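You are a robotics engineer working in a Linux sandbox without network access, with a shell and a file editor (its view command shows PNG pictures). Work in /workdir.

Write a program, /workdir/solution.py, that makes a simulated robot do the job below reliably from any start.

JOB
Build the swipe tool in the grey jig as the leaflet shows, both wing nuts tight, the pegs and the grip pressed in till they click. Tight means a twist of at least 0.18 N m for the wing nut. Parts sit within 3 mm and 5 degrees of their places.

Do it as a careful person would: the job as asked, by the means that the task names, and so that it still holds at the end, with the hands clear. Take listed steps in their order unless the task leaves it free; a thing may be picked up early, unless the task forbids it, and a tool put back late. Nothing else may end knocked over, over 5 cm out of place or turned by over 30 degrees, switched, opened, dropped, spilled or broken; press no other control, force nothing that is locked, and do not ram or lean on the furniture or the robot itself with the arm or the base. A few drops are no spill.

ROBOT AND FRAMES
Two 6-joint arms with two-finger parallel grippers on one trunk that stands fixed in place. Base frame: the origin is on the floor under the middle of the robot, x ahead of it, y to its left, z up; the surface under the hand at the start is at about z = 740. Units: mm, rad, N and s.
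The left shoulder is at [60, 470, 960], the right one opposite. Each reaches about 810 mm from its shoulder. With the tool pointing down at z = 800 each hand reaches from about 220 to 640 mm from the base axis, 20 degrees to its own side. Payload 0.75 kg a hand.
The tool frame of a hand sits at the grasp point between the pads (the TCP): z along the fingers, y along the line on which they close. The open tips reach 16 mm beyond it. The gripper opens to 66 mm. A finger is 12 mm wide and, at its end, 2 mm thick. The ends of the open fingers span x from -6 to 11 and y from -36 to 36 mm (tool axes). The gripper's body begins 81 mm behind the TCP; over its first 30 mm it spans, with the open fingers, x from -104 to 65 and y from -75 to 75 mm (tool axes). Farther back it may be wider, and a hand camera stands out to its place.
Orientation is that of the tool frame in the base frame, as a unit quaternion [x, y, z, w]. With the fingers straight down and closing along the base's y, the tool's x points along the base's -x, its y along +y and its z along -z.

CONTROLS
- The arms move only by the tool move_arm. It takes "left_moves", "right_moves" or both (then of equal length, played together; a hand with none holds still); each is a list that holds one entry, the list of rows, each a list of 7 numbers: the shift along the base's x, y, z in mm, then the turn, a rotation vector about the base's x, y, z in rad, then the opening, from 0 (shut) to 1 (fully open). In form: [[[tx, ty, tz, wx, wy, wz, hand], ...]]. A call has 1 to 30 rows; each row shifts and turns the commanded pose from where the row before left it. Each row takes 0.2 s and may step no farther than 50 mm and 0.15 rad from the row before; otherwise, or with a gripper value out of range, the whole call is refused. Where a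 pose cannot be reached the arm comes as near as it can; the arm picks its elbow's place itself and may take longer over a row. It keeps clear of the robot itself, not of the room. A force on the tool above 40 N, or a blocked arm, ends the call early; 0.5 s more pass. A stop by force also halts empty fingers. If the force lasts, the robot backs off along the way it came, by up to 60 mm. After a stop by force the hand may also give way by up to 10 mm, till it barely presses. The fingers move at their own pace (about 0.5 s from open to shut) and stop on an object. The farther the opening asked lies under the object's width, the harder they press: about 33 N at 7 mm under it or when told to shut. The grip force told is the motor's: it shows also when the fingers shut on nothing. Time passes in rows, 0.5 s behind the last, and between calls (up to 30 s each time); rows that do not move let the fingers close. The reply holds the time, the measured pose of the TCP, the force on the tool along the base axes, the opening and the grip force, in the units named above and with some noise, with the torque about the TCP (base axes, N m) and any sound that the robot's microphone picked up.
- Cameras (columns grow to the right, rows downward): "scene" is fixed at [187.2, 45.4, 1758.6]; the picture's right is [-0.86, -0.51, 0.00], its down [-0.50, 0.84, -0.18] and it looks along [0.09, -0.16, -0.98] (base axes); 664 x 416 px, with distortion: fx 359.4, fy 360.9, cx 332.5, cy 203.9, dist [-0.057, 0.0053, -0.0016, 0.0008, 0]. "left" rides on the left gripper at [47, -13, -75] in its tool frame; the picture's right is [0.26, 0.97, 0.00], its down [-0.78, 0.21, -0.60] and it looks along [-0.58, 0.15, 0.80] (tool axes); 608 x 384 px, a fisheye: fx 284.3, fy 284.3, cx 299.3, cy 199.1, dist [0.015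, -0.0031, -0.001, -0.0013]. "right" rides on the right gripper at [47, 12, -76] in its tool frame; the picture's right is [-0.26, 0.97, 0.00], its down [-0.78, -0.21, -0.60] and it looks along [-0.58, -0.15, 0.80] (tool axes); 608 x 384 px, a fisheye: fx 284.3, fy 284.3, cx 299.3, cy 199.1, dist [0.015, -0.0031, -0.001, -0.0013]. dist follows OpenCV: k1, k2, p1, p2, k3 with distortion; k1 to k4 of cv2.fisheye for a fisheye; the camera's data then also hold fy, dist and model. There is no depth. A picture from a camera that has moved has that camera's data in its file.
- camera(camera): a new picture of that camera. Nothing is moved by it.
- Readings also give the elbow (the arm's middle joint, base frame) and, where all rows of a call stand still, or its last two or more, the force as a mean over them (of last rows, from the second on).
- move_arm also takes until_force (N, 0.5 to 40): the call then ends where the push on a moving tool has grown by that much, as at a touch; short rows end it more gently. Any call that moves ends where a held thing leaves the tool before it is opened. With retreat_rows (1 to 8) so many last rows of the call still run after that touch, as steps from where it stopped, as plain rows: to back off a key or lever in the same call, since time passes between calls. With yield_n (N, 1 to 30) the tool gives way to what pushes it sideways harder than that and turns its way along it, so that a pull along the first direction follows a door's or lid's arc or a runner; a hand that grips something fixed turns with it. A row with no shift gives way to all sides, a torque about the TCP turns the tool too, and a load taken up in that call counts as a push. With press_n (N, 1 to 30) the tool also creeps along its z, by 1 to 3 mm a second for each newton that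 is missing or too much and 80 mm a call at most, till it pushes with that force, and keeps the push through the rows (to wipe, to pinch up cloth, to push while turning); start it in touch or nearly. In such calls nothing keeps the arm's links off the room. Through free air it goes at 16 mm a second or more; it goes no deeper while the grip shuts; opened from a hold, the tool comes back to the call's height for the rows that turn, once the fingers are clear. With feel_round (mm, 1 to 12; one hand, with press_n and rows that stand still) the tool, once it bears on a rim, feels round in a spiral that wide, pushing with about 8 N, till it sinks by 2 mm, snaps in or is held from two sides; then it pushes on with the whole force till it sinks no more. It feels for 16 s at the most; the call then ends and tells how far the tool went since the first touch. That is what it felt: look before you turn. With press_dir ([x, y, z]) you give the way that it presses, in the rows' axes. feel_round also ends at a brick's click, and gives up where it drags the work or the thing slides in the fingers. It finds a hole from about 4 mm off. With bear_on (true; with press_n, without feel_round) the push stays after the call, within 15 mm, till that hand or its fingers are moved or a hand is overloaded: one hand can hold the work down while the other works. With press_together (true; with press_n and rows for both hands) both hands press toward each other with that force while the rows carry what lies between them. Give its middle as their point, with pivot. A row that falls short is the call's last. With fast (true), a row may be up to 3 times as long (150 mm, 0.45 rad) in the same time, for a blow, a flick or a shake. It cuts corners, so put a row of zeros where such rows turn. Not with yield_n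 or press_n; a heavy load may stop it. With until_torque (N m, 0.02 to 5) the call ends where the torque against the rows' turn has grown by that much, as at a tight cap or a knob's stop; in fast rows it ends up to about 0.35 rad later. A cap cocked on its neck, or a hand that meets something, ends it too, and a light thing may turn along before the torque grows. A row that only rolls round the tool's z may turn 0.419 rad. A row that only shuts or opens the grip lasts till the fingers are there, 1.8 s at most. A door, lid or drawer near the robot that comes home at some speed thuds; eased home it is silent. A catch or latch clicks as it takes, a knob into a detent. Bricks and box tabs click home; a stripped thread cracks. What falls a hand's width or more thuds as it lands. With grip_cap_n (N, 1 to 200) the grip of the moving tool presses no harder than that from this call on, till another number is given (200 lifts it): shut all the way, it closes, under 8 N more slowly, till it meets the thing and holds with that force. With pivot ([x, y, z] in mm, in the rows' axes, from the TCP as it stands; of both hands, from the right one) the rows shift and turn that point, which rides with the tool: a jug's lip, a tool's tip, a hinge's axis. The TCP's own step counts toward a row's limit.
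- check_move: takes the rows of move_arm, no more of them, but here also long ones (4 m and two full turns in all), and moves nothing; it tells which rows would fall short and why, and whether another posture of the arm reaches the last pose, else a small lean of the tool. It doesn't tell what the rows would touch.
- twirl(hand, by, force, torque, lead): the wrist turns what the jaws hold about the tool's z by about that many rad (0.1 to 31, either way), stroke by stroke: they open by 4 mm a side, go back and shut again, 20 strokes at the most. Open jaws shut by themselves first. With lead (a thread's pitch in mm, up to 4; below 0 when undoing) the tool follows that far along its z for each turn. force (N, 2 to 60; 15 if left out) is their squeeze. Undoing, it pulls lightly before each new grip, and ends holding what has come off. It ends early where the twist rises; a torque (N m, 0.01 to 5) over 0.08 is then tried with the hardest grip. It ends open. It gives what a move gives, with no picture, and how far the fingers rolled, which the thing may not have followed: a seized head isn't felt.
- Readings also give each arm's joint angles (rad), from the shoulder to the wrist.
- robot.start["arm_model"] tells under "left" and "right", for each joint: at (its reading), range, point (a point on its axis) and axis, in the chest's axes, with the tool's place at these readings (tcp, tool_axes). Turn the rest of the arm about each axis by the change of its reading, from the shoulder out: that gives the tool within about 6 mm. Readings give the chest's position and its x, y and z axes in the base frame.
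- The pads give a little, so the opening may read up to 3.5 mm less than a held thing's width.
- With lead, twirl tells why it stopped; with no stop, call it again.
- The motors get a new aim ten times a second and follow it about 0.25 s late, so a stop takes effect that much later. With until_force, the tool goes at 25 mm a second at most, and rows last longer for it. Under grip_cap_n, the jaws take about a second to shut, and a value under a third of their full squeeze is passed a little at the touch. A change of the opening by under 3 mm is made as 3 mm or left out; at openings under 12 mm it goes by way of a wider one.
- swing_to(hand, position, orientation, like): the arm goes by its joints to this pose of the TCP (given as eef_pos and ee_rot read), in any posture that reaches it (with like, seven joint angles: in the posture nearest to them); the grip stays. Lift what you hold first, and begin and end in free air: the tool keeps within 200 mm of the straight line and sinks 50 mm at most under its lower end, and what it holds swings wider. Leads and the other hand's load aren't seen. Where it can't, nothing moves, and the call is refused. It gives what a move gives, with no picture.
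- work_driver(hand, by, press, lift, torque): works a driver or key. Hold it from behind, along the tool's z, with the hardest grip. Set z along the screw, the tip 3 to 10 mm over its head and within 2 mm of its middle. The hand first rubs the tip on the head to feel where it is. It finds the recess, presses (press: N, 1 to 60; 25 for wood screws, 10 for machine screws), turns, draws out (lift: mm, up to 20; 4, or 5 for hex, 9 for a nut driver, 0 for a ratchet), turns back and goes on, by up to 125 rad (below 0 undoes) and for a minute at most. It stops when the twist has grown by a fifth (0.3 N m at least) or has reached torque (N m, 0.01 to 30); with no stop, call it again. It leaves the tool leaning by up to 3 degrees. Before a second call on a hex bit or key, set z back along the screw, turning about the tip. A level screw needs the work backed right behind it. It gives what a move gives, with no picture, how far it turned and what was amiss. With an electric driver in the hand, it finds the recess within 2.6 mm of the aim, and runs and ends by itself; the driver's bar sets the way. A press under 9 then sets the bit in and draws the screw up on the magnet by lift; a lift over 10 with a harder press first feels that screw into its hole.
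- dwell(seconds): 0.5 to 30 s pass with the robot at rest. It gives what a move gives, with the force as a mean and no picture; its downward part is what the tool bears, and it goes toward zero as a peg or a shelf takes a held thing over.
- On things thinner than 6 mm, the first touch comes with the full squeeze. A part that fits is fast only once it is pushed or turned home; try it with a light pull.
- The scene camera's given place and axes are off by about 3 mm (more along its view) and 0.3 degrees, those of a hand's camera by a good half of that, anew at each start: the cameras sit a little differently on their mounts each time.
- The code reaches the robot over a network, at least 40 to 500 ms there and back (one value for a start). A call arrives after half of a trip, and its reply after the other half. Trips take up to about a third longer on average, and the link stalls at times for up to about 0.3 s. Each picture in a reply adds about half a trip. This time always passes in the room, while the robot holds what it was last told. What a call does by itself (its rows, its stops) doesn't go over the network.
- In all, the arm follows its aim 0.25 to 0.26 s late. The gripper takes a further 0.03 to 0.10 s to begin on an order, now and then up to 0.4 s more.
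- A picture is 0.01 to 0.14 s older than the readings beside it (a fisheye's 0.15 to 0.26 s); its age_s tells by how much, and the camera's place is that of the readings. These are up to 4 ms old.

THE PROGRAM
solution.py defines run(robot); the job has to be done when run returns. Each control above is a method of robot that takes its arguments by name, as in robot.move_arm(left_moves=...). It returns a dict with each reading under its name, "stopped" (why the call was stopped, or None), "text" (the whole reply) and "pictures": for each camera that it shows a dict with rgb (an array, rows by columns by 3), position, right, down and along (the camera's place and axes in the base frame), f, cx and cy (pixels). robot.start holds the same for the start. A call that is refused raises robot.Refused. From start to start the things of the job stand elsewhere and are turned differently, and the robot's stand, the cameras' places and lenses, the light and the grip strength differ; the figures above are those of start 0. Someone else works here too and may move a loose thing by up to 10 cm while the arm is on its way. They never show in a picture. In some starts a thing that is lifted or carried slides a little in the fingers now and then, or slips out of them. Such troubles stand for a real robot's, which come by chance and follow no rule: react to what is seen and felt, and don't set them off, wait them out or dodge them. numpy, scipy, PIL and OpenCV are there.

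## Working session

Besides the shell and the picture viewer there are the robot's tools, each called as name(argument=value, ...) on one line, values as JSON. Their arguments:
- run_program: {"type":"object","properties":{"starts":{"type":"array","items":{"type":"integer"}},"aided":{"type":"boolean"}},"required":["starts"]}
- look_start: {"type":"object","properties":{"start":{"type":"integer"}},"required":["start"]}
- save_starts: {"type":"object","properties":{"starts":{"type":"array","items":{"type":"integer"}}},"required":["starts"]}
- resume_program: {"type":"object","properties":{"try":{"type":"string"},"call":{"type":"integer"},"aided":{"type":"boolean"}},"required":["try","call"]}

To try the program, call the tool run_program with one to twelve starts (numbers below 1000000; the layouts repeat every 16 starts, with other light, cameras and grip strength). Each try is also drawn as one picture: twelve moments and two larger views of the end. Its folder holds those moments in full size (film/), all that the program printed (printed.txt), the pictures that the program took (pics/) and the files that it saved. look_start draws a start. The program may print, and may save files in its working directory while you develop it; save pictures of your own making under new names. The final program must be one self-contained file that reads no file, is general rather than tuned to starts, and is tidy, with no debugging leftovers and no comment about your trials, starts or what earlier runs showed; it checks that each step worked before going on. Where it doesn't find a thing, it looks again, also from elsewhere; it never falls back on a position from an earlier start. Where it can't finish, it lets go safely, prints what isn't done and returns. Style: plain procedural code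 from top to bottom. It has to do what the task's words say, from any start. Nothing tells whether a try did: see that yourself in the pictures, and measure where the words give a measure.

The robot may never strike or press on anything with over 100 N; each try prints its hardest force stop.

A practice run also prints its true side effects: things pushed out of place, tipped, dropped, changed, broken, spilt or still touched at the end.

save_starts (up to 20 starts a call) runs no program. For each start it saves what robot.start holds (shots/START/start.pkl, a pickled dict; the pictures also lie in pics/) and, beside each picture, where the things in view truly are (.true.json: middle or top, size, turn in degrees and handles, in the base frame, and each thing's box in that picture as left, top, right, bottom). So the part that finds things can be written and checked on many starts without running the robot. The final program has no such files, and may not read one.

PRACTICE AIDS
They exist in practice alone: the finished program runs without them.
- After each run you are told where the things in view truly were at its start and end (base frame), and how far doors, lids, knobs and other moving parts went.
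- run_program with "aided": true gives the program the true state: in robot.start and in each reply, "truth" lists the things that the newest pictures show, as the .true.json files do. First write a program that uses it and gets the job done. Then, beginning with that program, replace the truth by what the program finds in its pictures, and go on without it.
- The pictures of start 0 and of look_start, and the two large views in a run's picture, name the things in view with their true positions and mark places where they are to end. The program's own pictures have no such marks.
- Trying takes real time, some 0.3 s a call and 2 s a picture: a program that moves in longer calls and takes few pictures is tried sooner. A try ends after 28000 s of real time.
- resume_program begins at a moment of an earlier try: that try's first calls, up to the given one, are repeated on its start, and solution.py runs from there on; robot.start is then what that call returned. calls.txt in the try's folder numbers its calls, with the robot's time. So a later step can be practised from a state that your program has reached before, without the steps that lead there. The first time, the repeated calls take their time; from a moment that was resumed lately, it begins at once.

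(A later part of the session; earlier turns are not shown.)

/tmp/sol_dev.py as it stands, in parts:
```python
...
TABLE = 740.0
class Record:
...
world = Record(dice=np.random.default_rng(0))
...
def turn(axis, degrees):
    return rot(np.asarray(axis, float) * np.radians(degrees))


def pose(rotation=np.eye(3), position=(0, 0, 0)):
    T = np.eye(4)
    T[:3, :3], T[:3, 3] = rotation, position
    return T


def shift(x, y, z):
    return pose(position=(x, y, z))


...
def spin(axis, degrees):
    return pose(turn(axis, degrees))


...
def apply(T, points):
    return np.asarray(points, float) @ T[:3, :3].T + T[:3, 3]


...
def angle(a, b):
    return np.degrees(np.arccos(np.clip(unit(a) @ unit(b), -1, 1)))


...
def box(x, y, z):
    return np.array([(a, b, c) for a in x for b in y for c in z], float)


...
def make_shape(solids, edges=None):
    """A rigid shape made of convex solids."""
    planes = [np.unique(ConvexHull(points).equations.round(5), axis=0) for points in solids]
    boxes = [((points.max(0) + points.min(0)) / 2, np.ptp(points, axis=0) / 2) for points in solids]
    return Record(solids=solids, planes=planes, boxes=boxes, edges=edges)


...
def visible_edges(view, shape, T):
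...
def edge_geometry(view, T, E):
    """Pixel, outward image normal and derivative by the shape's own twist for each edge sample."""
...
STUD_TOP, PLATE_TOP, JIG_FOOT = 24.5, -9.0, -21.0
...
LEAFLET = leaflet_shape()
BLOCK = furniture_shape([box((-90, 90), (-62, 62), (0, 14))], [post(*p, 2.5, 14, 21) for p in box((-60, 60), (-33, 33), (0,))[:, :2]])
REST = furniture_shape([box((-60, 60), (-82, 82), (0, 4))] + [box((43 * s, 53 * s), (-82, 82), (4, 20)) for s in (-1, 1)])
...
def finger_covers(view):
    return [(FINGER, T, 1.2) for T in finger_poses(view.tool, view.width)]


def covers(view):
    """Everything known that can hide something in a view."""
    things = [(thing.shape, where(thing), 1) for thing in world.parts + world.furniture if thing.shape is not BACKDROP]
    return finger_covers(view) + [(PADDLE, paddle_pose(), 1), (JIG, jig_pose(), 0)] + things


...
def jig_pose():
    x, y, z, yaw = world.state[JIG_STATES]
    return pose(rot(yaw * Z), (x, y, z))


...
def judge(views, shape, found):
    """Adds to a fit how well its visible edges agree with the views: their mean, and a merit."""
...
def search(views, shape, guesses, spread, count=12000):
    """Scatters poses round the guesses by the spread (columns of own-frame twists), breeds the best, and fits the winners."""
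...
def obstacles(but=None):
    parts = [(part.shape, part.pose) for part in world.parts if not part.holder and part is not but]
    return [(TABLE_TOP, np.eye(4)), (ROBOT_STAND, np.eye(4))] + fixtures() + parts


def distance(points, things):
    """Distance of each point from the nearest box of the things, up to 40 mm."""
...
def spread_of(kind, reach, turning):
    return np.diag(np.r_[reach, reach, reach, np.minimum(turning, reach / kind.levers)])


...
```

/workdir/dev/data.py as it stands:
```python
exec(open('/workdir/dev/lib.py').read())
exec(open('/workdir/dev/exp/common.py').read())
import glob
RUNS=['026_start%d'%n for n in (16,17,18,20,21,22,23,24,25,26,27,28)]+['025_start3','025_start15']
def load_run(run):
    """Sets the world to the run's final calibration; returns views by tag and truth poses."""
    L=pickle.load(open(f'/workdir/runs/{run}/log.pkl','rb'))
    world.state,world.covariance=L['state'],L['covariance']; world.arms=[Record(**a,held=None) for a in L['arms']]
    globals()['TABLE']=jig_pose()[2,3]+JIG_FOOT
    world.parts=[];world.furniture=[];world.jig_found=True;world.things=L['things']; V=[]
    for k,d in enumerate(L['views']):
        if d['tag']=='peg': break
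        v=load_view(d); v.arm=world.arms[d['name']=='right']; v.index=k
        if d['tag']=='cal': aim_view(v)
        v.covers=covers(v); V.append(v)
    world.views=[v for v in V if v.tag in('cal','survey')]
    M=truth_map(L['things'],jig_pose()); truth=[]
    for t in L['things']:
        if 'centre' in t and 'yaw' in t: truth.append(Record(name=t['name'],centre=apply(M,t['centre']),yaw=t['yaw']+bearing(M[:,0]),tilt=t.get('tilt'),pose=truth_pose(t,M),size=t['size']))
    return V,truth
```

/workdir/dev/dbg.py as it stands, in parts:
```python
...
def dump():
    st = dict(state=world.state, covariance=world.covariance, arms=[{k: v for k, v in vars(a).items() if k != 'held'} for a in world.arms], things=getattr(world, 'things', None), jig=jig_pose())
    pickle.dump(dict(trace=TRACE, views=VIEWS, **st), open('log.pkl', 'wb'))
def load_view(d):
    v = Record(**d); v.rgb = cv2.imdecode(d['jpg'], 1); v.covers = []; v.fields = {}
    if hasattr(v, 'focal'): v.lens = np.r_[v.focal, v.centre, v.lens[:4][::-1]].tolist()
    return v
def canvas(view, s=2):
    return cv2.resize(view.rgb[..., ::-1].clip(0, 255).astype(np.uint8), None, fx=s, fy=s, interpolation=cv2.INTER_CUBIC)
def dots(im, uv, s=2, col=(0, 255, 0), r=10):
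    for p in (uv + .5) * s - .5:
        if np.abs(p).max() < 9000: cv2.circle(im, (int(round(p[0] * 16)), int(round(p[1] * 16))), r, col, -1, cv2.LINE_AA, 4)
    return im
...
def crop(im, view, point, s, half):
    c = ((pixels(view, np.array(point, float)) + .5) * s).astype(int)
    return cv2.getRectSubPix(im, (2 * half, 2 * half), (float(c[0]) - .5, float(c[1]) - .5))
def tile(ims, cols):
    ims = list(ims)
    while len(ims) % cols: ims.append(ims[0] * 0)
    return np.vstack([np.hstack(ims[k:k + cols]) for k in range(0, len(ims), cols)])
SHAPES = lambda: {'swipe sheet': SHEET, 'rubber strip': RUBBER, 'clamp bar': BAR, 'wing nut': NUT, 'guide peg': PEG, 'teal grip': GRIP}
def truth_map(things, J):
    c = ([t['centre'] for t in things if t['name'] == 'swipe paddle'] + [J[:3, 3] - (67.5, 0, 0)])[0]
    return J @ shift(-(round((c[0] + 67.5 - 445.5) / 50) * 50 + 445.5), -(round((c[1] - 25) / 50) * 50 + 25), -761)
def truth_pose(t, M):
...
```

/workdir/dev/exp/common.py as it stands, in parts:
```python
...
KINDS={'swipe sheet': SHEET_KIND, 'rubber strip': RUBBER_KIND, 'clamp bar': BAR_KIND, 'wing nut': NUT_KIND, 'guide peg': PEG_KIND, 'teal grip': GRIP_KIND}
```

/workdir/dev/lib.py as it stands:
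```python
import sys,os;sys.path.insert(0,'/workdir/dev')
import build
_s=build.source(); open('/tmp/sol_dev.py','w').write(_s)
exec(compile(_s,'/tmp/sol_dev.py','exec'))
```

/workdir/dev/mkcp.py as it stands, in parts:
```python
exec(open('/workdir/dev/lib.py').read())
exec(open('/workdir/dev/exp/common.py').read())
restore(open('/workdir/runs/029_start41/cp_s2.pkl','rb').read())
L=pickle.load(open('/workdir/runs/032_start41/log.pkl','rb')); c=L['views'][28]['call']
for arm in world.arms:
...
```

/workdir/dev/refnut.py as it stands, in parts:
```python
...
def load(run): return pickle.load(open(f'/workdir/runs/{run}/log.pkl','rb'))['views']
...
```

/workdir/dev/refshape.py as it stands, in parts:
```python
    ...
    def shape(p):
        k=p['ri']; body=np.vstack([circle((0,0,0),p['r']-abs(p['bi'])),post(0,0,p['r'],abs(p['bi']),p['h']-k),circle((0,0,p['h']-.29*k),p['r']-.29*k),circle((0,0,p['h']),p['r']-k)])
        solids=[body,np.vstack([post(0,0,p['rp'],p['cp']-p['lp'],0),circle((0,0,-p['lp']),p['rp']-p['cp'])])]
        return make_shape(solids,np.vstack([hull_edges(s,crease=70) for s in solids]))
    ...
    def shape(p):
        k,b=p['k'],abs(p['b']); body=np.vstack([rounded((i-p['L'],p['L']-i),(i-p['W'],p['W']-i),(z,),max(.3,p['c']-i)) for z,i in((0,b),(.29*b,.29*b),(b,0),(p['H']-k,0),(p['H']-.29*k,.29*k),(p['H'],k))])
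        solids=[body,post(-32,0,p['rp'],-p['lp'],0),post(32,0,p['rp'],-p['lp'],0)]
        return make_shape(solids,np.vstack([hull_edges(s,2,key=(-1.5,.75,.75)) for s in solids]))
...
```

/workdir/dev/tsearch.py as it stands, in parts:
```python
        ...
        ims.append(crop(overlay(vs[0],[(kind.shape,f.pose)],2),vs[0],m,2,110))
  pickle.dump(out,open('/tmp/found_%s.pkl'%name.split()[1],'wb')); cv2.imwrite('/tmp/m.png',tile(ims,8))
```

```bash
cd /workdir/runs; cat 034_start58/debug.txt | grep -v "checkpoint\|push\|hand \|felt\|width\|at grasp" | cut -c1-130 | head -120
```

```text
#91 v42 locate sheet l [-97 282 1] n 3 match 0.36 merit 8.1 moved [1 -0 -1] tilt 1 true[-1 -0 0] tilt 0
#97 v45 locate rubber strip l [-82 223 0] n 3 match 0.33 merit 7.1 moved [0 -0 -0] tilt 0 true[-1 0 -0] tilt 0
#103 v48 locate clamp bar l [-70 172 2] n 3 match 0.30 merit 7.6 moved [1 -0 -1] tilt 0 true[-1 1 1] tilt 0
#110 v51 locate grip r [-213 -176 -10] n 3 match 0.31 merit 6.2 moved [-0 0 -0] tilt 2 true[0 0 0] tilt 0
#116 v54 locate wing nut r [-57 -300 -13] n 3 match 0.22 merit 4.2 moved [0 -0 -1] tilt 91 true[0 -0 -0] tilt 90
#122 v57 locate wing nut r [-120 -144 -12] n 3 match 0.24 merit 4.5 moved [-1 -1 0] tilt 79 true[-0 0 0] tilt 79
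#128 v60 locate peg r [-22 -122 -15] n 3 match 0.25 merit 4.1 moved [-0 0 1] tilt 91 true[-0 -0 -0] tilt 90
#134 v63 locate peg r [54 -90 -19] n 3 match 0.11 merit 1.8 moved [3 2 4] tilt 90 true[3 2 1] tilt 90
#141 v66 locate peg l [-117 157 4] n 3 match 0.14 merit 1.6 moved [0 -2 -1] tilt 91 true[93 -278 -17] tilt 90
#148 v69 locate peg r [-22 -122 -14] n 3 match 0.25 merit 4.1 moved [0 -0 -0] tilt 91 true[-0 -0 -0] tilt 90
#148 v69 == first peg [-22 -122 -14] loose  
#148 v69 plan r cost 11.1 loose lean 10>10 at [-2 -0 8] stage [-70 -62 -2]
#153 v70   hover share 0.68 match 0.22 [0.1 -0.2 -0.1 -0.1 -0.4 -0.9] true[-0 0 -0] tilt 90
   put [ 1.01  1.32  0.84  0.21  0.03 -0.14]
#171 v73 locate peg r [-69 -61 -1] n 3 match 0.33 merit 5.1 moved [1 -0 -1] tilt 91 true[-1 -0 0] tilt 90
#171 v73 == first peg [-68 -61 -2] loose  
#171 v73 plan r cost 2.9  lean 31>60 at [0 0 14] final
#176 v74   hover share 0.76 match 0.36 [-0.2 0.1 -0.5 -0.2 -0.1 0.0] true[-0 -0 1] tilt 90
#191 v77   over (0, 0) err 0.3 [0.1 -0.3 10.4] tilt 0.2 yaw 9.9 F [-7 -8 5] true[-1 0 0] tilt 1
#206 v78   over down err 0.0 [1.4 0.1 -0.1] tilt 1.5 yaw 10.1 F [-4 -7 6] true[-2 -0 -0] tilt 1
#206 v78   over release err 0.0 [1.4 0.1 -0.1] tilt 1.5 yaw 10.1 F [-4 -7 6] true[-2 -0 -0] tilt 1
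#215 v81 locate peg r [1 -82 8] n 3 match 0.26 merit 2.9 moved [-1 0 0] tilt 1 true[-1 -0 -0] tilt 1
#215 v81 == first peg [-0 -82 8] engaged h -0.1 fast
#222 v84 locate peg l [-117 156 3] n 3 match 0.15 merit 1.7 moved [-0 0 0] tilt 85 true[115 -239 5] tilt 1
#222 v84 == second peg [-118 156 3] loose  
#222 v84 plan l cost 13.6 loose lean 0>5 at [-1 -4 6] stage [-70 62 -2]
#226 v85   hover share 0.75 match 0.19 [0.1 -0.1 0.0 0.0 -0.0 0.1] true[115 -239 5] tilt 1
Trying again: the fingers have not got the peg properly.
#241 v88 locate peg l [-118 156 3] n 3 match 0.16 merit 0.9 moved [1 -1 -6] tilt 100 true[115 -237 11] tilt 1
#241 v88 == second peg [-117 154 -3] loose  
#241 v88 plan l cost 15.7 loose lean 0>10 at [-2 -8 5] stage [-70 62 -2]
#245 v89   hover share 0.40 match 0.04 [-0.1 -0.1 -0.0 0.0 -0.0 -0.0] true[115 -237 11] tilt 1
Trying again: stopped in row 16 (left hand): the force on the tool passed its limit at 40 N (the readings are from after the stop)
   put [ 4.18 -0.64  8.44 -0.28 -0.67  0.49]
#267 v92 locate peg l [-96 61 9] n 3 match 0.11 merit 1.7 moved [-5 1 -5] tilt 85 true[99 -146 4] tilt 1
#295 v104 locate peg r [-22 -76 -2] n 3 match 0.09 merit 1.3 moved [0 1 1] tilt 87 true[21 -8 9] tilt 1
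#301 v107 locate peg r [42 -56 -5] n 3 match 0.12 merit 1.8 moved [2 2 -3] tilt 61 true[16 -32 -6] tilt 90
#301 v107 == second peg [44 -54 -8] loose  
#301 v107 plan r cost 17.3 loose lean 30>30 at [-8 -2 9] stage [-100 -62 1]
#305 v108   hover share 0.09 match 0.00 [0.6 0.1 -0.0 -0.0 0.1 0.1] true[15 -32 -6] tilt 90
Trying again: the peg is not where it was.
#317 v111 locate peg r [44 -54 -8] n 3 match 0.11 merit 1.6 moved [-0 7 0] tilt 60 true[16 -39 -6] tilt 90
#343 v123 locate peg r [55 -88 -14] n 3 match 0.12 merit 2.1 moved [-0 0 -0] tilt 85 true[5 2 1] tilt 90
#343 v123 == second peg [55 -88 -15] loose  
#343 v123 plan r cost 13.5 loose lean 30>25 at [-3 -0 7] stage [-70 -62 -2]
#347 v124   hover share 0.36 match 0.07 [0.6 -0.2 0.1 0.0 -0.1 1.0] true[4 3 1] tilt 90
   put [ 0.45 -0.12  0.71 -0.12 -0.06  0.16]
#366 v127 locate peg r [-69 -62 -1] n 3 match 0.34 merit 5.2 moved [5 6 -1] tilt 90 true[-1 0 0] tilt 90
#366 v127 == second peg [-65 -56 -2] loose  
#366 v127 plan r cost 7.1  lean 5>5 at [0 0 14] stage [-70 -62 -2]
#372 v128   hover share 0.82 match 0.32 [-0.2 0.1 -0.4 0.5 -0.1 0.1] true[-1 0 1] tilt 90
   put [ 2.55 -0.69  2.96  0.25 -0.36 -0.12]
#392 v132 locate peg r [-67 -62 1] n 3 match 0.36 merit 5.6 moved [-1 -1 -3] tilt 90 true[0 -0 -0] tilt 90
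#392 v132 == second peg [-68 -63 -2] loose  
#400 v135 locate peg l [-68 -63 -2] n 3 match 0.32 merit 4.6 moved [0 0 -0] tilt 90 true[-0 -0 0] tilt 90
#400 v135 plan l cost 3.4  lean 35>55 at [0 0 14] final
#406 v136   hover share 0.30 match 0.08 [0.0 0.5 0.0 0.0 -0.1 -0.4] true[-0 5 0] tilt 90
Trying again: the left arm falls short.
   put [-0.73  1.58  1.58  0.23 -0.26 -0.01]
#433 v141 locate peg l [-101 64 8] n 3 match 0.12 merit 2.0 moved [-4 -8 -12] tilt 80 true[-0 -1 2] tilt 90
#433 v141 == second peg [-105 56 -4] loose  
#433 v141 plan l cost 7.2  lean 0>10 at [0 0 14] stage [-70 62 -2]
#437 v142   hover share 0.59 match 0.21 [0.2 -0.3 0.2 -0.2 -0.1 1.6] true[-1 -1 1] tilt 90
   put [ 1.31 -1.7   9.43 -0.07 -0.52  0.09]
#457 v146 locate peg l [-69 61 7] n 3 match 0.32 merit 5.0 moved [0 -8 -9] tilt 90 true[-0 1 0] tilt 90
#457 v146 == second peg [-68 52 -2] loose  
#457 v146 plan l cost 2.9  lean 30>60 at [0 0 14] final
#462 v147   hover share 0.78 match 0.35 [-0.2 0.1 -0.4 -0.1 0.1 0.2] true[0 1 0] tilt 90
#480 v150   over (0, 0) err 0.1 [0.0 -0.1 10.7] tilt 0.0 yaw 10.0 F [-8 10 8] true[-6 -2 1] tilt 1
#485 v151   over down err 0.0 [1.6 -2.3 10.4] tilt 0.5 yaw 9.9 F [-10 11 10] true[-6 -1 1] tilt 1
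#494 v153   over (0, 0) err 0.4 [0.4 0.1 10.3] tilt 0.2 yaw 0.2 F [-6 8 7] true[-6 0 1] tilt 1
#499 v154   over down err 0.0 [1.5 -0.2 9.6] tilt 0.2 yaw 0.0 F [-7 8 7] true[-6 -0 1] tilt 1
#513 v156   over (0.9, 0) err 0.4 [1.3 0.2 10.5] tilt 0.3 yaw -0.0 F [-5 7 5] true[-6 0 1] tilt 1
#518 v157   over down err 0.0 [2.1 -0.6 9.4] tilt 0.7 yaw 0.1 F [-6 9 8] true[-6 -0 1] tilt 2
#527 v159   over (-0.9, 0) err 0.4 [-1.2 -0.1 10.7] tilt 0.1 yaw 0.2 F [-6 9 6] true[-5 -0 1] tilt 1
#532 v160   over down err 0.0 [-0.0 -0.8 10.8] tilt 0.2 yaw 0.0 F [-7 10 9] true[-6 0 1] tilt 2
Trying again: the peg sits badly in the fingers.
   put [-1.05  0.22  0.54  0.06  0.01 -0.06]
#549 v163 locate peg l [-71 62 7] n 3 match 0.32 merit 4.1 moved [-5 0 -1] tilt 1 true[-0 -0 0] tilt 0
#549 v163 == second peg [-76 62 7] loose  
#549 v163 plan l cost 0.5  lean 21>20 at [0 0 14] final
#554 v164   hover share 1.00 match 0.33 [-0.0 0.0 -0.3 0.1 0.0 -0.2] true[-0 -0 1] tilt 0
#571 v167   over (0, 0) err 0.3 [0.1 0.2 10.6] tilt 0.1 yaw -59.9 F [4 -3 4] true[-0 0 0] tilt 0
#586 v168   over down err 0.0 [-0.3 0.1 0.3] tilt 0.6 yaw -58.4 F [-13 9 6] true[-1 0 -1] tilt 0
#586 v168   over release err 0.0 [-0.3 0.1 0.3] tilt 0.6 yaw -58.4 F [-13 9 6] true[-1 0 -1] tilt 0
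#595 v171 locate peg l [-0 82 9] n 3 match 0.29 merit 3.4 moved [0 -0 -0] tilt 1 true[-1 0 -0] tilt 0
#595 v171 == second peg [0 82 8] engaged h -0.0 fast
#602 v174 locate grip r [-213 -176 -10] n 3 match 0.32 merit 6.3 moved [0 0 -0] tilt 3 true[-0 0 1] tilt 0
#602 v174 == grip [-213 -176 -11] loose  
#602 v174 plan r cost 1.8  lean 30>30 at [-1 0 9] final
#607 v175   hover share 0.98 match 0.33 [-0.2 0.3 0.3 -1.0 0.2 -0.0] true[-0 -0 0] tilt 0
#625 v178   over (0, 0) err 0.4 [-0.3 0.1 11.1] tilt 0.3 yaw 0.0 F [-3 -5 3] true[-0 0 -0] tilt 1
#638 v179   over down err 0.0 [-0.3 -0.1 0.4] tilt 0.4 yaw -0.2 F [6 11 2] true[-0 -1 -0] tilt 0
#638 v179   over release err 0.0 [-0.3 -0.1 0.4] tilt 0.4 yaw -0.2 F [6 11 2] true[-0 -1 -0] tilt 0
#647 v182 locate grip l [-90 -0 3] n 3 match 0.26 merit 5.1 moved [-0 0 -0] tilt 1 true[-0 0 -0] tilt 0
#647 v182 == grip [-90 0 3] engaged h 0.4 fast
```

View /workdir/runs/034_start58/film.png

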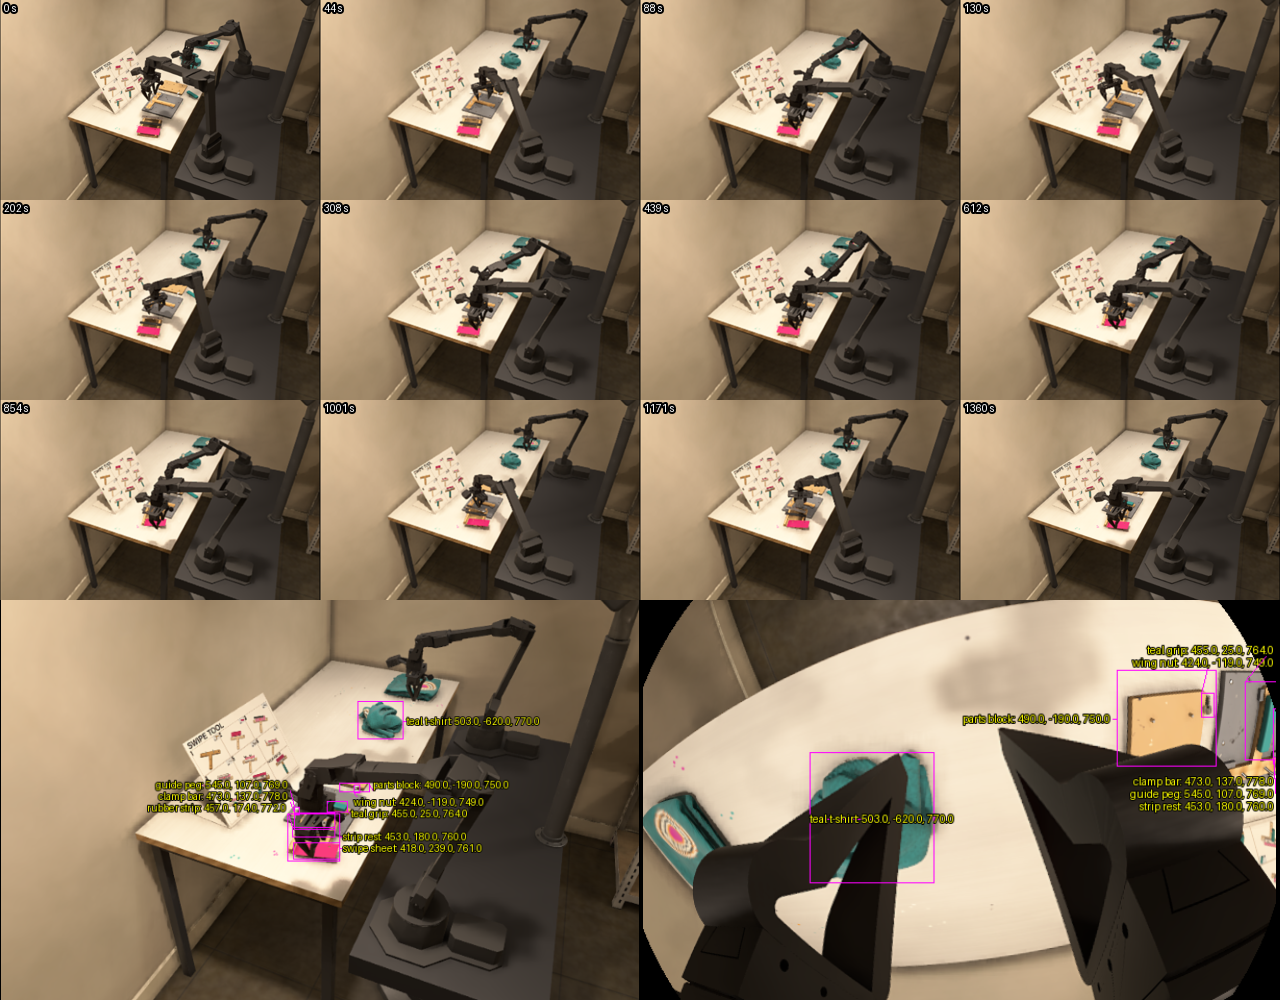

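```bash
cd /workdir/dev; cat > show2.py <<'E'
import sys,glob
exec(open('/workdir/dev/lib.py').read())
s=float(sys.argv[1]); half=int(sys.argv[2]); world.parts=[];ims=[]
for item in sys.argv[3:]:
    run,ks=item.split('=')
    V=pickle.load(open(sorted(glob.glob('/workdir/runs/'+run+'*'),key=len)[0]+'/log.pkl','rb'))['views']
    for k in eval('np.r_['+ks+']'):
        v=load_view(V[k]); v.covers=finger_covers(v); fits=V[k].get('fits',[])
        im=canvas(v,s)
        for j,(n,T) in enumerate(fits):
            dots(im, edge_geometry(v, T, visible_edges(v, SHAPES()[n], T))[0][::2], s, [(0,255,0),(255,0,255)][j%2], 8)
        im=crop(im,v,apply(fits[0][1],(0,0,8)),s,half)
        cv2.putText(im,f"{run[-2:]} {k}",(4,16),0,.55,(0,255,255),1,cv2.LINE_AA); ims.append(im)
cv2.imwrite('/tmp/m.png',tile(ims,max(1,min(len(ims),1850//ims[0].shape[1]))))
E
python3 show2.py 2 150 034_start58=61:67,105:108,121:124 034_start50=79:82 034_start49=69:72
```

```text
(no output)
```

View /tmp/m.png

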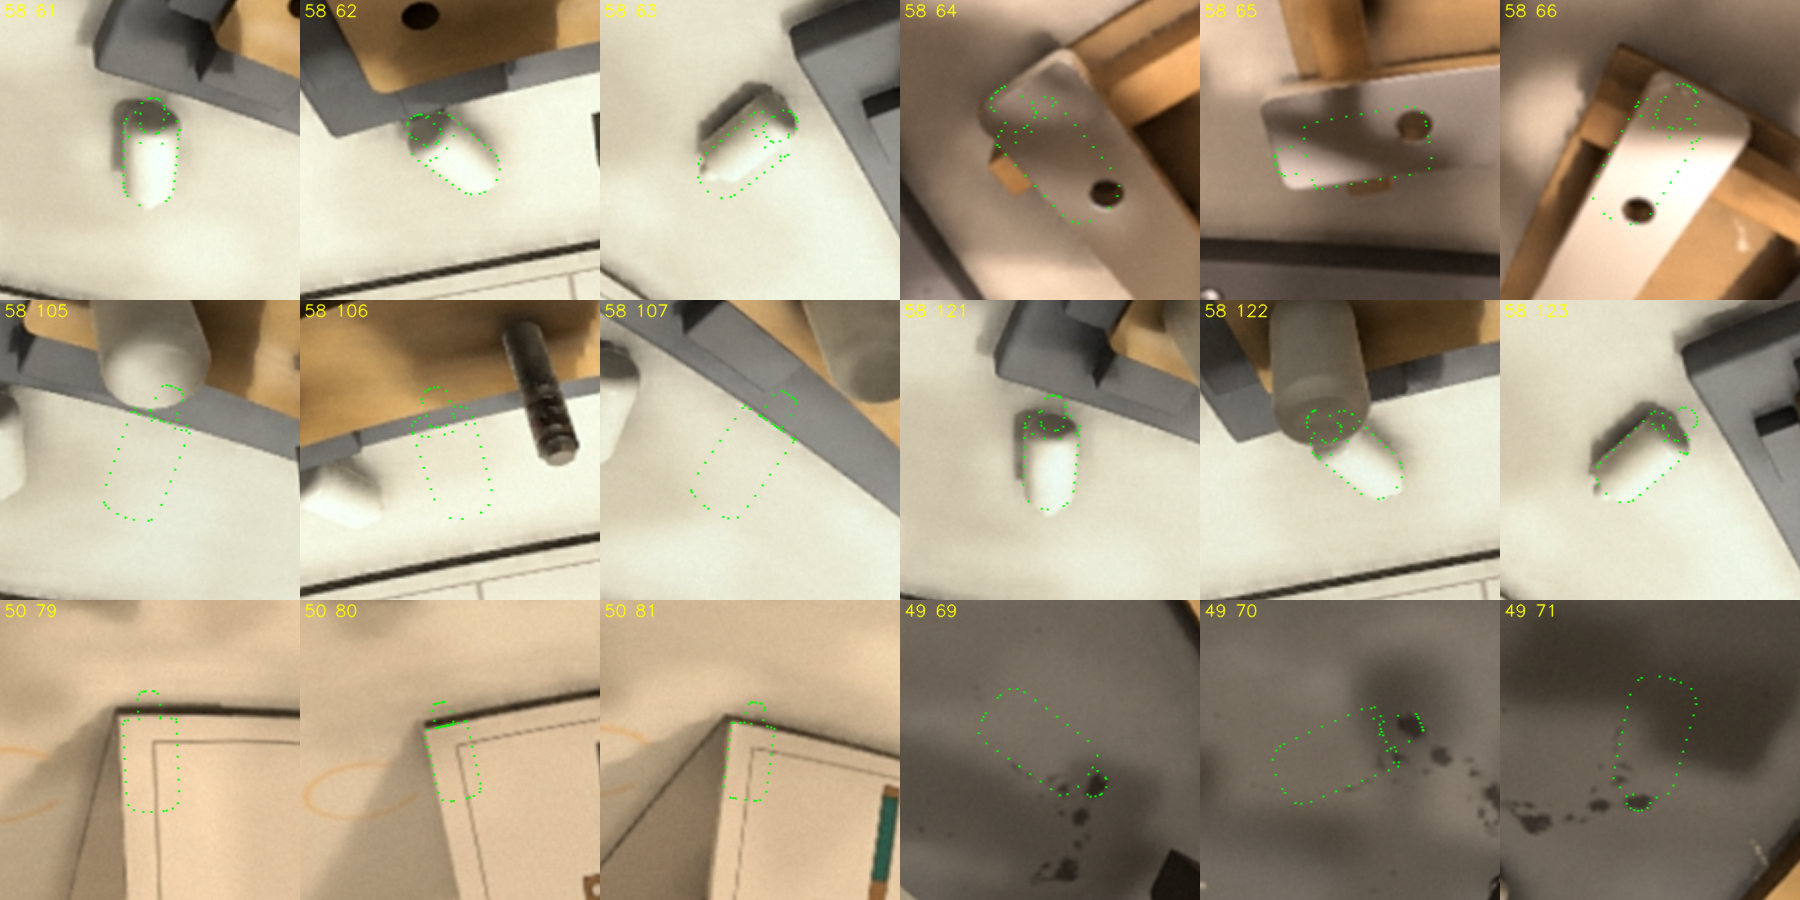

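```bash
cd /workdir/dev; cat tstock.py | head -40; ls ../runs/029_start32 ../runs/026_start16 | grep -v png | head -30; cat > /tmp/a.py <<'E'
import sys,glob,collections
exec(open('/workdir/dev/lib.py').read())
for f in sorted(glob.glob('/workdir/runs/02[6-9]*/log.pkl')+glob.glob('/workdir/runs/03*/log.pkl')):
    try: L=pickle.load(open(f,'rb'))
    except Exception as e: print(f,e); continue
    c=collections.Counter(v['fits'][0][0] for v in L['views'] if v.get('fits'))
    print(f.split('/')[-2],len(L['views']),c['guide peg'],c['wing nut'],any('truth' in t['reply'] for t in L['trace']),[x.split('/')[-1] for x in glob.glob(f[:-7]+'cp_[sc][ta]*')], 'lens' in L['views'][0], hasattr(load_view(L['views'][0]),'focal'))
E
python3 /tmp/a.py
```

```text
exec(open('/workdir/dev/data.py').read())
NAMES={'leaflet':LEAFLET_KIND,'parts block':BLOCK_KIND,**{k:KINDS[k] for k in ('swipe sheet','rubber strip','clamp bar','teal grip')},'strip rest':REST_KIND,**{k:KINDS[k] for k in ('wing nut','guide peg')}}
DUMP={}
for run in eval('RUNS'+sys.argv[1]):
    V,truth=load_run(run); t0=time.time(); world.layers={}; out=[]
    for nm,kind in NAMES.items():
        FITS=find(kind); hit=set(); line=''; things=[]
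        for t in list({tuple(t.centre.round(-1)):t for t in truth if t.name==nm}.values()):
            c=t.centre if nm!='leaflet' else apply(pose(turn(Z,t.yaw+90),(*t.centre[:2],TABLE))@shift(-96,0,0)@spin(Y,36),kind.middle)
            d=np.array([np.linalg.norm(apply(f.pose,kind.middle)-c) for f in FITS]); ks=np.flatnonzero(d<(12 if nm=='leaflet' else 8)); hit|=set(np.flatnonzero(d<12))
            k=max(ks,key=lambda k:FITS[k].merit) if len(ks) else d.argmin(); line+=f' {FITS[k].merit:.1f}'+(f'({d[k]:.0f}mm)' if d[k]>2 else ''); things.append(FITS[k])
        if not kind.long: DUMP[run,nm]=[(f.merit,f.score,k in hit) for k,f in enumerate(FITS)]; pickle.dump(DUMP,open('/tmp/rank%s.pkl'%sys.argv[1],'wb'))
        out.append(nm.split()[-1][:4]+line+f' /{max([0]+[f.merit for k,f in enumerate(FITS) if k not in hit]):.1f}')
        (world.parts if kind.grasps else world.furniture).extend(FITS[:1] if kind.long else things)
        if nm=='leaflet': world.layers={}
    print(run[-2:],' | '.join(out),f'{time.time()-t0:.0f}s',flush=True)
../runs/026_start16:
calls.txt
cp_cal.pkl
debug.txt
film
log.pkl
pics
printed.txt
solution.py

../runs/029_start32:
debug.txt
pics
printed.txt
solution.py
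026_start16 65 6 6 True ['cp_cal.pkl'] True True
026_start17 65 6 6 True ['cp_cal.pkl'] True True
026_start18 63 6 6 True ['cp_cal.pkl'] True True
026_start20 65 6 6 True ['cp_cal.pkl'] True True
026_start21 65 6 6 True ['cp_cal.pkl'] True True
026_start22 64 6 6 True ['cp_cal.pkl'] True True
026_start23 64 6 6 True ['cp_cal.pkl'] True True
026_start24 64 6 6 True ['cp_cal.pkl'] True True
026_start25 65 6 6 True ['cp_cal.pkl'] True True
026_start26 64 6 6 True ['cp_cal.pkl'] True True
026_start27 64 6 6 True ['cp_cal.pkl'] True True
026_start28 64 6 6 True ['cp_cal.pkl'] True True
027_start0 201 6 97 True ['cp_stock.pkl'] True False
027_start3 124 6 30 True ['cp_stock.pkl'] True FalseTraceback (most recent call last):
  File "/tmp/a.py", line 7, in <module>
    print(f.split('/')[-2],len(L['views']),c['guide peg'],c['wing nut'],any('truth' in t['reply'] for t in L['trace']),[x.split('/')[-1] for x in glob.glob(f[:-7]+'cp_[sc][ta]*')], 'lens' in L['views'][0], hasattr(load_view(L['views'][0]),'focal'))
                                                                                                                                                                                               ~~~~~~~~~~^^^
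IndexError: list index out of range
```

```bash
cd /workdir/dev; cat data.py; sed -i "s/, 'lens' in L\['views'\]\[0\], hasattr(load_view(L\['views'\]\[0\]),'focal'))/)/" /tmp/a.py; python3 /tmp/a.py | tail -16; for r in 48 49 50 58; do grep -c . ../runs/034_start$r/debug.txt; done; head -14 ../runs/034_start50/debug.txt | cut -c1-150
```

```text
exec(open('/workdir/dev/lib.py').read())
exec(open('/workdir/dev/exp/common.py').read())
import glob
RUNS=['026_start%d'%n for n in (16,17,18,20,21,22,23,24,25,26,27,28)]+['025_start3','025_start15']
def load_run(run):
    """Sets the world to the run's final calibration; returns views by tag and truth poses."""
    L=pickle.load(open(f'/workdir/runs/{run}/log.pkl','rb'))
    world.state,world.covariance=L['state'],L['covariance']; world.arms=[Record(**a,held=None) for a in L['arms']]
    globals()['TABLE']=jig_pose()[2,3]+JIG_FOOT
    world.parts=[];world.furniture=[];world.jig_found=True;world.things=L['things']; V=[]
    for k,d in enumerate(L['views']):
        if d['tag']=='peg': break
        v=load_view(d); v.arm=world.arms[d['name']=='right']; v.index=k
        if d['tag']=='cal': aim_view(v)
        v.covers=covers(v); V.append(v)
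    world.views=[v for v in V if v.tag in('cal','survey')]
    M=truth_map(L['things'],jig_pose()); truth=[]
    for t in L['things']:
        if 'centre' in t and 'yaw' in t: truth.append(Record(name=t['name'],centre=apply(M,t['centre']),yaw=t['yaw']+bearing(M[:,0]),tilt=t.get('tilt'),pose=truth_pose(t,M),size=t['size']))
    return V,truth
026_start25 65 6 6 True ['cp_cal.pkl']
026_start26 64 6 6 True ['cp_cal.pkl']
026_start27 64 6 6 True ['cp_cal.pkl']
026_start28 64 6 6 True ['cp_cal.pkl']
027_start0 201 6 97 True ['cp_stock.pkl']
027_start3 124 6 30 True ['cp_stock.pkl']
028_start3 0 0 0 False []
029_start41 280 6 152 True ['cp_stock.pkl']
030_start41 0 0 0 False []
031_start41 0 0 0 False []
032_start41 84 0 77 True []
033_start41 96 11 76 True []
034_start48 127 41 6 True ['cp_stock.pkl']
034_start49 99 41 6 True ['cp_stock.pkl']
034_start50 119 61 6 True ['cp_stock.pkl']
034_start58 183 96 6 True ['cp_stock.pkl']
112
57
120
192
#91 v42 locate sheet l [-116 281 0] n 3 match 0.35 merit 7.6 moved [-0 -0 -0] tilt 1 true[0 0 -0] tilt 0
#97 v45 locate rubber strip l [-121 221 1] n 3 match 0.31 merit 6.6 moved [0 -0 -0] tilt 0 true[0 0 -1] tilt 0
#103 v48 locate clamp bar l [-124 168 2] n 3 match 0.31 merit 7.7 moved [0 -0 -0] tilt 0 true[-0 0 0] tilt 0
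#110 v51 locate grip r [24 -149 -11] n 3 match 0.27 merit 5.3 moved [-0 -1 1] tilt 38 true[-1 1 -1] tilt 34
#116 v54 locate wing nut r [-199 -206 -14] n 3 match 0.22 merit 4.2 moved [1 0 -0] tilt 91 true[-0 0 0] tilt 90
#122 v57 locate wing nut r [-168 -292 -15] n 3 match 0.22 merit 4.2 moved [-1 0 1] tilt 89 true[-1 1 0] tilt 90
#128 v60 locate peg r [176 -110 -9] n 3 match 0.18 merit 2.6 moved [-0 -2 1] tilt 38 true[-83 -104 -6] tilt 90
#134 v63 locate peg r [93 -217 -13] n 3 match 0.23 merit 3.2 moved [0 1 -1] tilt 91 true[-1 0 1] tilt 90
== checkpoint stock call 134 t=391.1 cpu=61
== checkpoint c134 call 134 t=391.1 cpu=61
#140 v66 locate peg r [94 -216 -15] n 3 match 0.23 merit 3.2 moved [-0 -0 0] tilt 90 true[-1 0 0] tilt 90
#140 v66 == first peg [93 -216 -14] loose  
#140 v66 plan r cost 12.5 loose lean 20>19 at [-3 -5 8] stage [-70 -62 -2]
#145 v67   hover share 0.72 match 0.18 [-0.3 0.0 -0.1 -0.2 0.0 0.2] true[-1 0 1] tilt 90
```

```bash
cd /workdir/dev; cat > cases.py <<'E'
"""Builds /tmp/cases.pkl: triples of close-ups with the truth at that time."""
exec(open('/workdir/dev/lib.py').read())
exec(open('/workdir/dev/exp/common.py').read())
import glob
out=[]
for f in sorted(glob.glob('/workdir/runs/02[5-9]*/log.pkl')+glob.glob('/workdir/runs/0[3-9]*/log.pkl')):
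    L=pickle.load(open(f,'rb')); V=L['views']; run=f.split('/')[-2]
    if not V or not L.get('things') or not any('truth' in t['reply'] for t in L['trace']): continue
    world.state=L['state']; M=truth_map(L['things'],jig_pose())
    k=0
    while k+2<len(V):
        g=V[k:k+3]; fs=[v.get('fits',[]) for v in g]
        if all(len(x)==1 for x in fs) and all(np.allclose(x[0][1],fs[0][0][1]) for x in fs) and fs[0][0][0] in ('guide peg','wing nut','teal grip'):
            seen={}
            for t in L['things']:
                if t['name'] in ('leaflet','parts block','strip rest'): seen[t['name']]=t
            now=[]
            for v in g:
                c=min(v['call'],len(L['trace'])-1) if v is not g[2] else None
                if c is None: continue
                for t in L['trace'][c]['reply'].get('truth',[]):
                    if t['name'] in seen or t['name'] in ('leaflet','parts block','strip rest'): seen[t['name']]=t
                    elif 'yaw' in t and t['name'] in KINDS and not any(u['name']==t['name'] and np.linalg.norm(np.subtract(u['centre'],t['centre']))<5 for u in now): now.append(t)
            out.append(dict(run=run,k=k,name=fs[0][0][0],fit=fs[0][0][1],views=g,state=L['state'],arms=L['arms'],M=M,things=list(seen.values())+now))
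            k+=3
        else: k+=1
pickle.dump(out,open('/tmp/cases.pkl','wb'))
import collections; print(collections.Counter(c['name'] for c in out))
E
python3 cases.py; cat > caselib.py <<'E'
exec(open('/workdir/dev/lib.py').read())
exec(open('/workdir/dev/exp/common.py').read())
CASES=pickle.load(open('/tmp/cases.pkl','rb'))
def load_case(c):
    """Sets the world; returns views, kind, and the true poses of that kind (nearest to the logged fit first)."""
    world.state=c['state']; world.arms=[Record(**a,held=None) for a in c['arms']]; world.jig_found=True; world.parts=[]; world.furniture=[]
    globals()['TABLE']=jig_pose()[2,3]+JIG_FOOT; kind=KINDS[c['name']]; M=c['M']; true=[]
    globals()['TABLE_TOP']=make_shape([box((-2000,2000),(-2000,2000),(TABLE-500,TABLE))])
    for t in c['things']:
        T=M@pose(turn(Z,t['yaw']+90),(*t['centre'][:2],740))
        if t['name']=='leaflet': world.furniture.append(Record(shape=LEAFLET,pose=T@shift(-96,0,0)@spin(Y,36)))
        elif t['name']=='parts block': world.furniture.append(Record(shape=BLOCK,pose=T))
        elif t['name']=='strip rest': world.furniture.append(Record(shape=REST,pose=T))
        else:
            part=Record(kind=KINDS[t['name']],shape=KINDS[t['name']].shape,pose=truth_pose(t,M),holder=None,seat=None)
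            if part.kind is kind and np.linalg.norm(apply(part.pose,kind.middle)-apply(c['fit'],kind.middle))<14: true.append(part.pose)
            else: world.parts.append(part)
    for x in world.furniture: x.holder=None
    V=[load_view(d) for d in c['views']]
    for v in V: v.covers=covers(v)
    return V,kind,(true+[None])[0]
E
cat > /tmp/a.py <<'E'
exec(open('/workdir/dev/caselib.py').read())
for c in CASES:
    if c['name']!='guide peg': continue
    V,kind,T=load_case(c)
    f=judge(V,kind.shape,Record(pose=c['fit']))
    room=lambda T: distance(apply(T,kind.points),obstacles()).min()
    s=f"{c['run'][1:3]}_{c['run'][-2:]} v{c['k']} logged {f.match:.2f} {f.merit:.1f} room {room(c['fit']):.1f}"
    if T is not None:
        g=search(V,kind.shape,T[None],spread_of(kind,0.7,0.05),1000)
        s+=f" | true {g.match:.2f} {g.merit:.1f} room {room(g.pose):.1f} off {np.linalg.norm(apply(g.pose,kind.middle)-apply(T,kind.middle)):.1f} {angle(g.pose[:3,2],T[:3,2]):.0f} loggedoff {np.linalg.norm(apply(c['fit'],kind.middle)-apply(T,kind.middle)):.1f} {angle(c['fit'][:3,2],T[:3,2]):.0f}"
    print(s)
E
python3 /tmp/a.py
```

```text
Counter({'wing nut': 119, 'guide peg': 100, 'teal grip': 27})
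25_15 v50 logged 0.15 2.3 room 1.1 | true 0.25 3.7 room -0.1 off 2.8 1 loggedoff 3.2 0
25_15 v53 logged 0.12 2.0 room 1.1 | true 0.23 3.9 room -0.3 off 2.5 1 loggedoff 3.0 0
25_15 v59 logged 0.22 3.3 room -0.6 | true 0.25 3.8 room -1.0 off 2.4 2 loggedoff 2.6 0
25_15 v63 logged 0.32 5.1 room -0.1 | true 0.06 1.0 room 0.1 off 1.2 7 loggedoff 1.2 90
25_15 v81 logged 0.25 4.1 room 0.1 | true 0.27 4.4 room 0.1 off 0.3 1 loggedoff 0.2 0
25_15 v85 logged 0.28 4.6 room 0.1 | true 0.03 0.4 room 1.3 off 2.3 9 loggedoff 0.5 89
25_t3 v50 logged 0.14 2.3 room 1.1 | true 0.22 3.7 room -0.3 off 0.3 2 loggedoff 1.0 0
25_t3 v53 logged 0.15 2.4 room 1.1 | true 0.23 3.8 room -0.1 off 0.2 0 loggedoff 1.0 0
25_t3 v59 logged 0.20 3.4 room -0.3 | true 0.21 3.5 room -0.6 off 0.7 1 loggedoff 0.7 1
25_t3 v63 logged 0.33 5.2 room -0.1 | true 0.03 0.5 room -0.7 off 1.4 10 loggedoff 0.8 42
25_t3 v78 logged 0.24 3.9 room -0.2 | true 0.24 3.9 room -0.5 off 0.6 0 loggedoff 0.4 1
26_16 v50 logged 0.08 1.2 room 0.0 | true 0.34 5.4 room -0.5 off 0.6 8 loggedoff 1.0 0
26_16 v53 logged 0.10 1.5 room -0.2 | true 0.30 4.8 room -0.1 off 1.1 1 loggedoff 1.0 0
26_17 v56 logged 0.09 1.5 room 1.1 | true 0.32 5.0 room -0.6 off 0.5 1 loggedoff 1.0 0
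26_17 v62 logged 0.14 2.3 room 1.1 | true 0.24 3.9 room -0.2 off 0.2 1 loggedoff 1.0 0
26_18 v54 logged 0.03 0.4 room 1.1 | true 0.25 3.5 room 0.3 off 1.8 1 loggedoff 1.0 0
26_18 v60 logged -0.00 -0.0 room 1.1 | true 0.22 3.3 room 1.0 off 1.7 0 loggedoff 1.0 0
26_20 v53 logged 0.09 1.5 room 1.1 | true 0.15 2.4 room -0.8 off 0.9 1 loggedoff 1.0 0
26_20 v56 logged 0.10 1.5 room 1.1 | true 0.19 2.8 room -0.2 off 0.5 2 loggedoff 1.0 0
26_21 v50 logged 0.02 0.4 room 1.1 | true 0.27 4.6 room -0.2 off 0.7 1 loggedoff 1.0 0
26_21 v62 logged 0.10 1.6 room 1.1 | true 0.24 4.0 room -0.6 off 0.9 2 loggedoff 1.0 0
26_22 v58 logged 0.11 1.9 room 1.1 | true 0.18 3.0 room -0.3 off 0.7 1 loggedoff 1.0 0
26_22 v61 logged 0.12 1.9 room 1.1 | true 0.19 3.1 room -0.1 off 0.4 1 loggedoff 1.0 0
26_23 v49 logged 0.15 2.2 room 1.1 | true 0.27 4.0 room -0.7 off 0.3 2 loggedoff 1.0 0
26_23 v52 logged 0.16 2.6 room 1.1 | true 0.21 3.3 room -0.4 off 0.6 1 loggedoff 1.0 0
26_24 v58 logged 0.16 2.8 room 1.1 | true 0.22 3.8 room 0.1 off 0.2 0 loggedoff 1.0 0
26_24 v61 logged 0.18 2.6 room 1.1 | true 0.28 4.2 room -0.3 off 0.3 1 loggedoff 1.0 0
26_25 v53 logged 0.13 2.0 room 1.1 | true 0.22 3.4 room -0.7 off 1.1 0 loggedoff 1.0 0
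26_25 v59 logged 0.18 2.8 room 1.1 | true 0.33 5.1 room -0.6 off 0.5 0 loggedoff 1.0 0
26_26 v49 logged 0.02 0.3 room 1.1 | true 0.26 3.6 room -0.1 off 1.2 1 loggedoff 1.0 0
26_26 v52 logged 0.00 0.0 room -5.9 | true 0.05 0.7 room -5.9 off 2.4 9 loggedoff 1.0 0
26_27 v58 logged 0.15 2.4 room 1.1 | true 0.23 3.7 room 0.0 off 0.4 1 loggedoff 1.0 0
26_27 v61 logged 0.04 0.6 room 1.1 | true 0.28 4.6 room -0.7 off 0.7 1 loggedoff 1.0 0
26_28 v55 logged 0.07 1.1 room 1.1 | true 0.23 3.5 room -0.3 off 1.1 1 loggedoff 1.0 0
26_28 v58 logged 0.09 1.4 room 1.1 | true 0.20 3.1 room -2.0 off 1.2 4 loggedoff 1.0 0
27_t0 v59 logged 0.28 4.4 room -0.1 | true 0.28 4.4 room -0.2 off 1.0 1 loggedoff 0.9 1
27_t0 v62 logged 0.29 4.7 room -0.5 | true 0.28 4.7 room -0.6 off 0.8 8 loggedoff 0.8 8
27_t3 v58 logged 0.23 3.7 room 0.1 | true 0.23 3.8 room -0.3 off 0.7 2 loggedoff 0.7 1
27_t3 v61 logged 0.21 3.5 room -1.0 | true 0.21 3.5 room -0.9 off 0.6 2 loggedoff 0.6 2
29_41 v59 logged 0.27 4.4 room -1.0 | true 0.27 4.2 room -0.7 off 0.4 2 loggedoff 0.6 3
29_41 v62 logged 0.20 3.1 room -0.6 | true 0.20 3.1 room -0.6 off 0.3 2 loggedoff 0.2 2
33_41 v85 logged 0.16 2.5 room -0.5 | true 0.16 2.5 room -0.9 off 0.4 3 loggedoff 0.4 2
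33_41 v93 logged 0.34 5.6 room -0.2 | true 0.08 1.3 room -1.5 off 2.0 7 loggedoff 0.5 89
34_48 v59 logged 0.31 5.1 room -0.2 | true 0.31 5.2 room -0.4 off 0.8 9 loggedoff 0.9 9
34_48 v62 logged 0.29 4.7 room -0.2 | true 0.30 4.7 room -0.4 off 1.1 2 loggedoff 1.1 1
34_48 v65 logged 0.29 4.5 room 0.0 | true 0.29 4.6 room -0.1 off 1.2 1 loggedoff 1.2 1
34_48 v70 logged 0.33 5.4 room -0.1 | true 0.08 1.3 room 0.7 off 1.9 5 loggedoff 0.7 89
34_48 v78 logged 0.39 4.5 room -1.3 | true 0.39 4.4 room -1.3 off 1.0 0 loggedoff 1.0 0
34_48 v81 logged 0.28 4.7 room -0.2 | true 0.29 4.8 room -0.3 off 0.7 8 loggedoff 0.7 9
34_48 v86 logged 0.32 5.2 room 0.0 | true 0.05 0.8 room -0.6 off 0.3 3 loggedoff 0.5 90
34_48 v89 logged 0.29 4.1 room 0.0 | true 0.03 0.6 room -5.2 off 2.2 16 loggedoff 0.5 90
34_48 v97 logged 0.32 3.8 room -1.6 | true 0.30 3.8 room -1.8 off 1.0 1 loggedoff 1.0 1
34_49 v58 logged 0.29 4.6 room -0.4 | true 0.29 4.6 room -0.3 off 0.5 1 loggedoff 0.5 2
34_49 v61 logged 0.27 4.6 room -0.2 | true 0.26 4.5 room -0.1 off 0.5 0 loggedoff 0.4 1
34_49 v64 logged 0.29 4.6 room -0.3 | true 0.29 4.5 room -0.5 off 0.5 2 loggedoff 0.4 1
34_49 v69 logged 0.13 1.7 room -6.0
34_49 v72 logged 0.17 2.2 room -6.0
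34_49 v75 logged 0.25 2.5 room -5.8
34_49 v78 logged 0.23 2.4 room -6.0
34_49 v81 logged 0.23 2.5 room -5.9
34_49 v84 logged 0.22 2.5 room -6.0
34_49 v87 logged 0.24 2.5 room -5.8
34_49 v90 logged 0.22 2.5 room -5.8
34_49 v93 logged 0.23 2.5 room -5.8
34_49 v96 logged 0.24 2.5 room -6.0
34_50 v58 logged 0.15 2.5 room -0.4
34_50 v61 logged 0.24 3.3 room -0.8 | true 0.23 3.2 room -0.5 off 1.2 1 loggedoff 1.4 1
34_50 v64 logged 0.24 3.3 room -0.5 | true 0.24 3.4 room -0.3 off 1.3 1 loggedoff 1.3 1
34_50 v68 logged 0.33 5.1 room -0.0 | true 0.05 0.9 room -1.9 off 2.0 3 loggedoff 0.6 89
34_50 v76 logged 0.31 3.6 room -1.3 | true 0.31 3.6 room -1.3 off 0.3 0 loggedoff 0.3 1
34_50 v79 logged 0.11 1.8 room -1.1
34_50 v83 logged 0.14 2.4 room -0.3
34_50 v87 logged 0.14 2.2 room -0.4
34_50 v91 logged 0.15 2.4 room 0.1
34_50 v95 logged 0.14 2.2 room -0.5
34_50 v99 logged 0.15 2.4 room -0.4
34_50 v103 logged 0.16 2.7 room 0.4
34_50 v107 logged 0.15 2.4 room -0.1
34_50 v111 logged 0.16 2.7 room -0.5
34_50 v115 logged 0.15 2.5 room -0.2
34_58 v58 logged 0.25 4.1 room -0.1 | true 0.06 0.8 room -5.3 off 2.5 5 loggedoff 0.6 88
34_58 v61 logged 0.11 1.8 room -0.7 | true 0.14 2.0 room -0.2 off 1.5 1 loggedoff 3.1 179
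34_58 v64 logged 0.15 1.5 room -2.8
34_58 v67 logged 0.25 4.1 room -0.1 | true 0.05 0.7 room -4.7 off 3.9 8 loggedoff 0.6 88
34_58 v71 logged 0.33 5.1 room -0.1 | true 0.06 0.9 room -2.7 off 1.6 8 loggedoff 0.8 88
34_58 v79 logged 0.26 2.9 room -1.4 | true 0.24 3.1 room -1.7 off 0.6 1 loggedoff 0.7 0
34_58 v82 logged 0.16 1.6 room -3.0
34_58 v86 logged 0.06 0.8 room 0.6
34_58 v90 logged 0.12 1.8 room -0.5
34_58 v102 logged 0.09 1.3 room -4.0
34_58 v105 logged 0.12 1.8 room -5.9
34_58 v109 logged 0.11 1.6 room -6.0
34_58 v121 logged 0.12 2.1 room -1.6 | true 0.21 3.0 room -0.7 off 1.2 2 loggedoff 5.3 174
34_58 v125 logged 0.34 5.2 room -0.0 | true 0.04 0.6 room -2.3 off 2.5 8 loggedoff 0.5 90
34_58 v130 logged 0.36 5.6 room 0.1 | true 0.07 1.0 room 2.3 off 3.9 11 loggedoff 0.6 89
34_58 v133 logged 0.32 4.6 room -0.1 | true 0.05 0.9 room 2.1 off 3.0 3 loggedoff 0.7 89
34_58 v139 logged 0.12 2.0 room -3.0 | true 0.04 0.6 room -4.3 off 3.0 11 loggedoff 1.9 87
34_58 v144 logged 0.32 5.0 room -0.1 | true 0.05 0.9 room 0.2 off 2.0 6 loggedoff 0.7 90
34_58 v161 logged 0.32 4.1 room -0.2 | true 0.32 4.1 room -0.0 off 0.7 0 loggedoff 0.8 1
34_58 v169 logged 0.29 3.4 room -1.5 | true 0.29 3.3 room -1.4 off 1.0 1 loggedoff 1.0 1
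```

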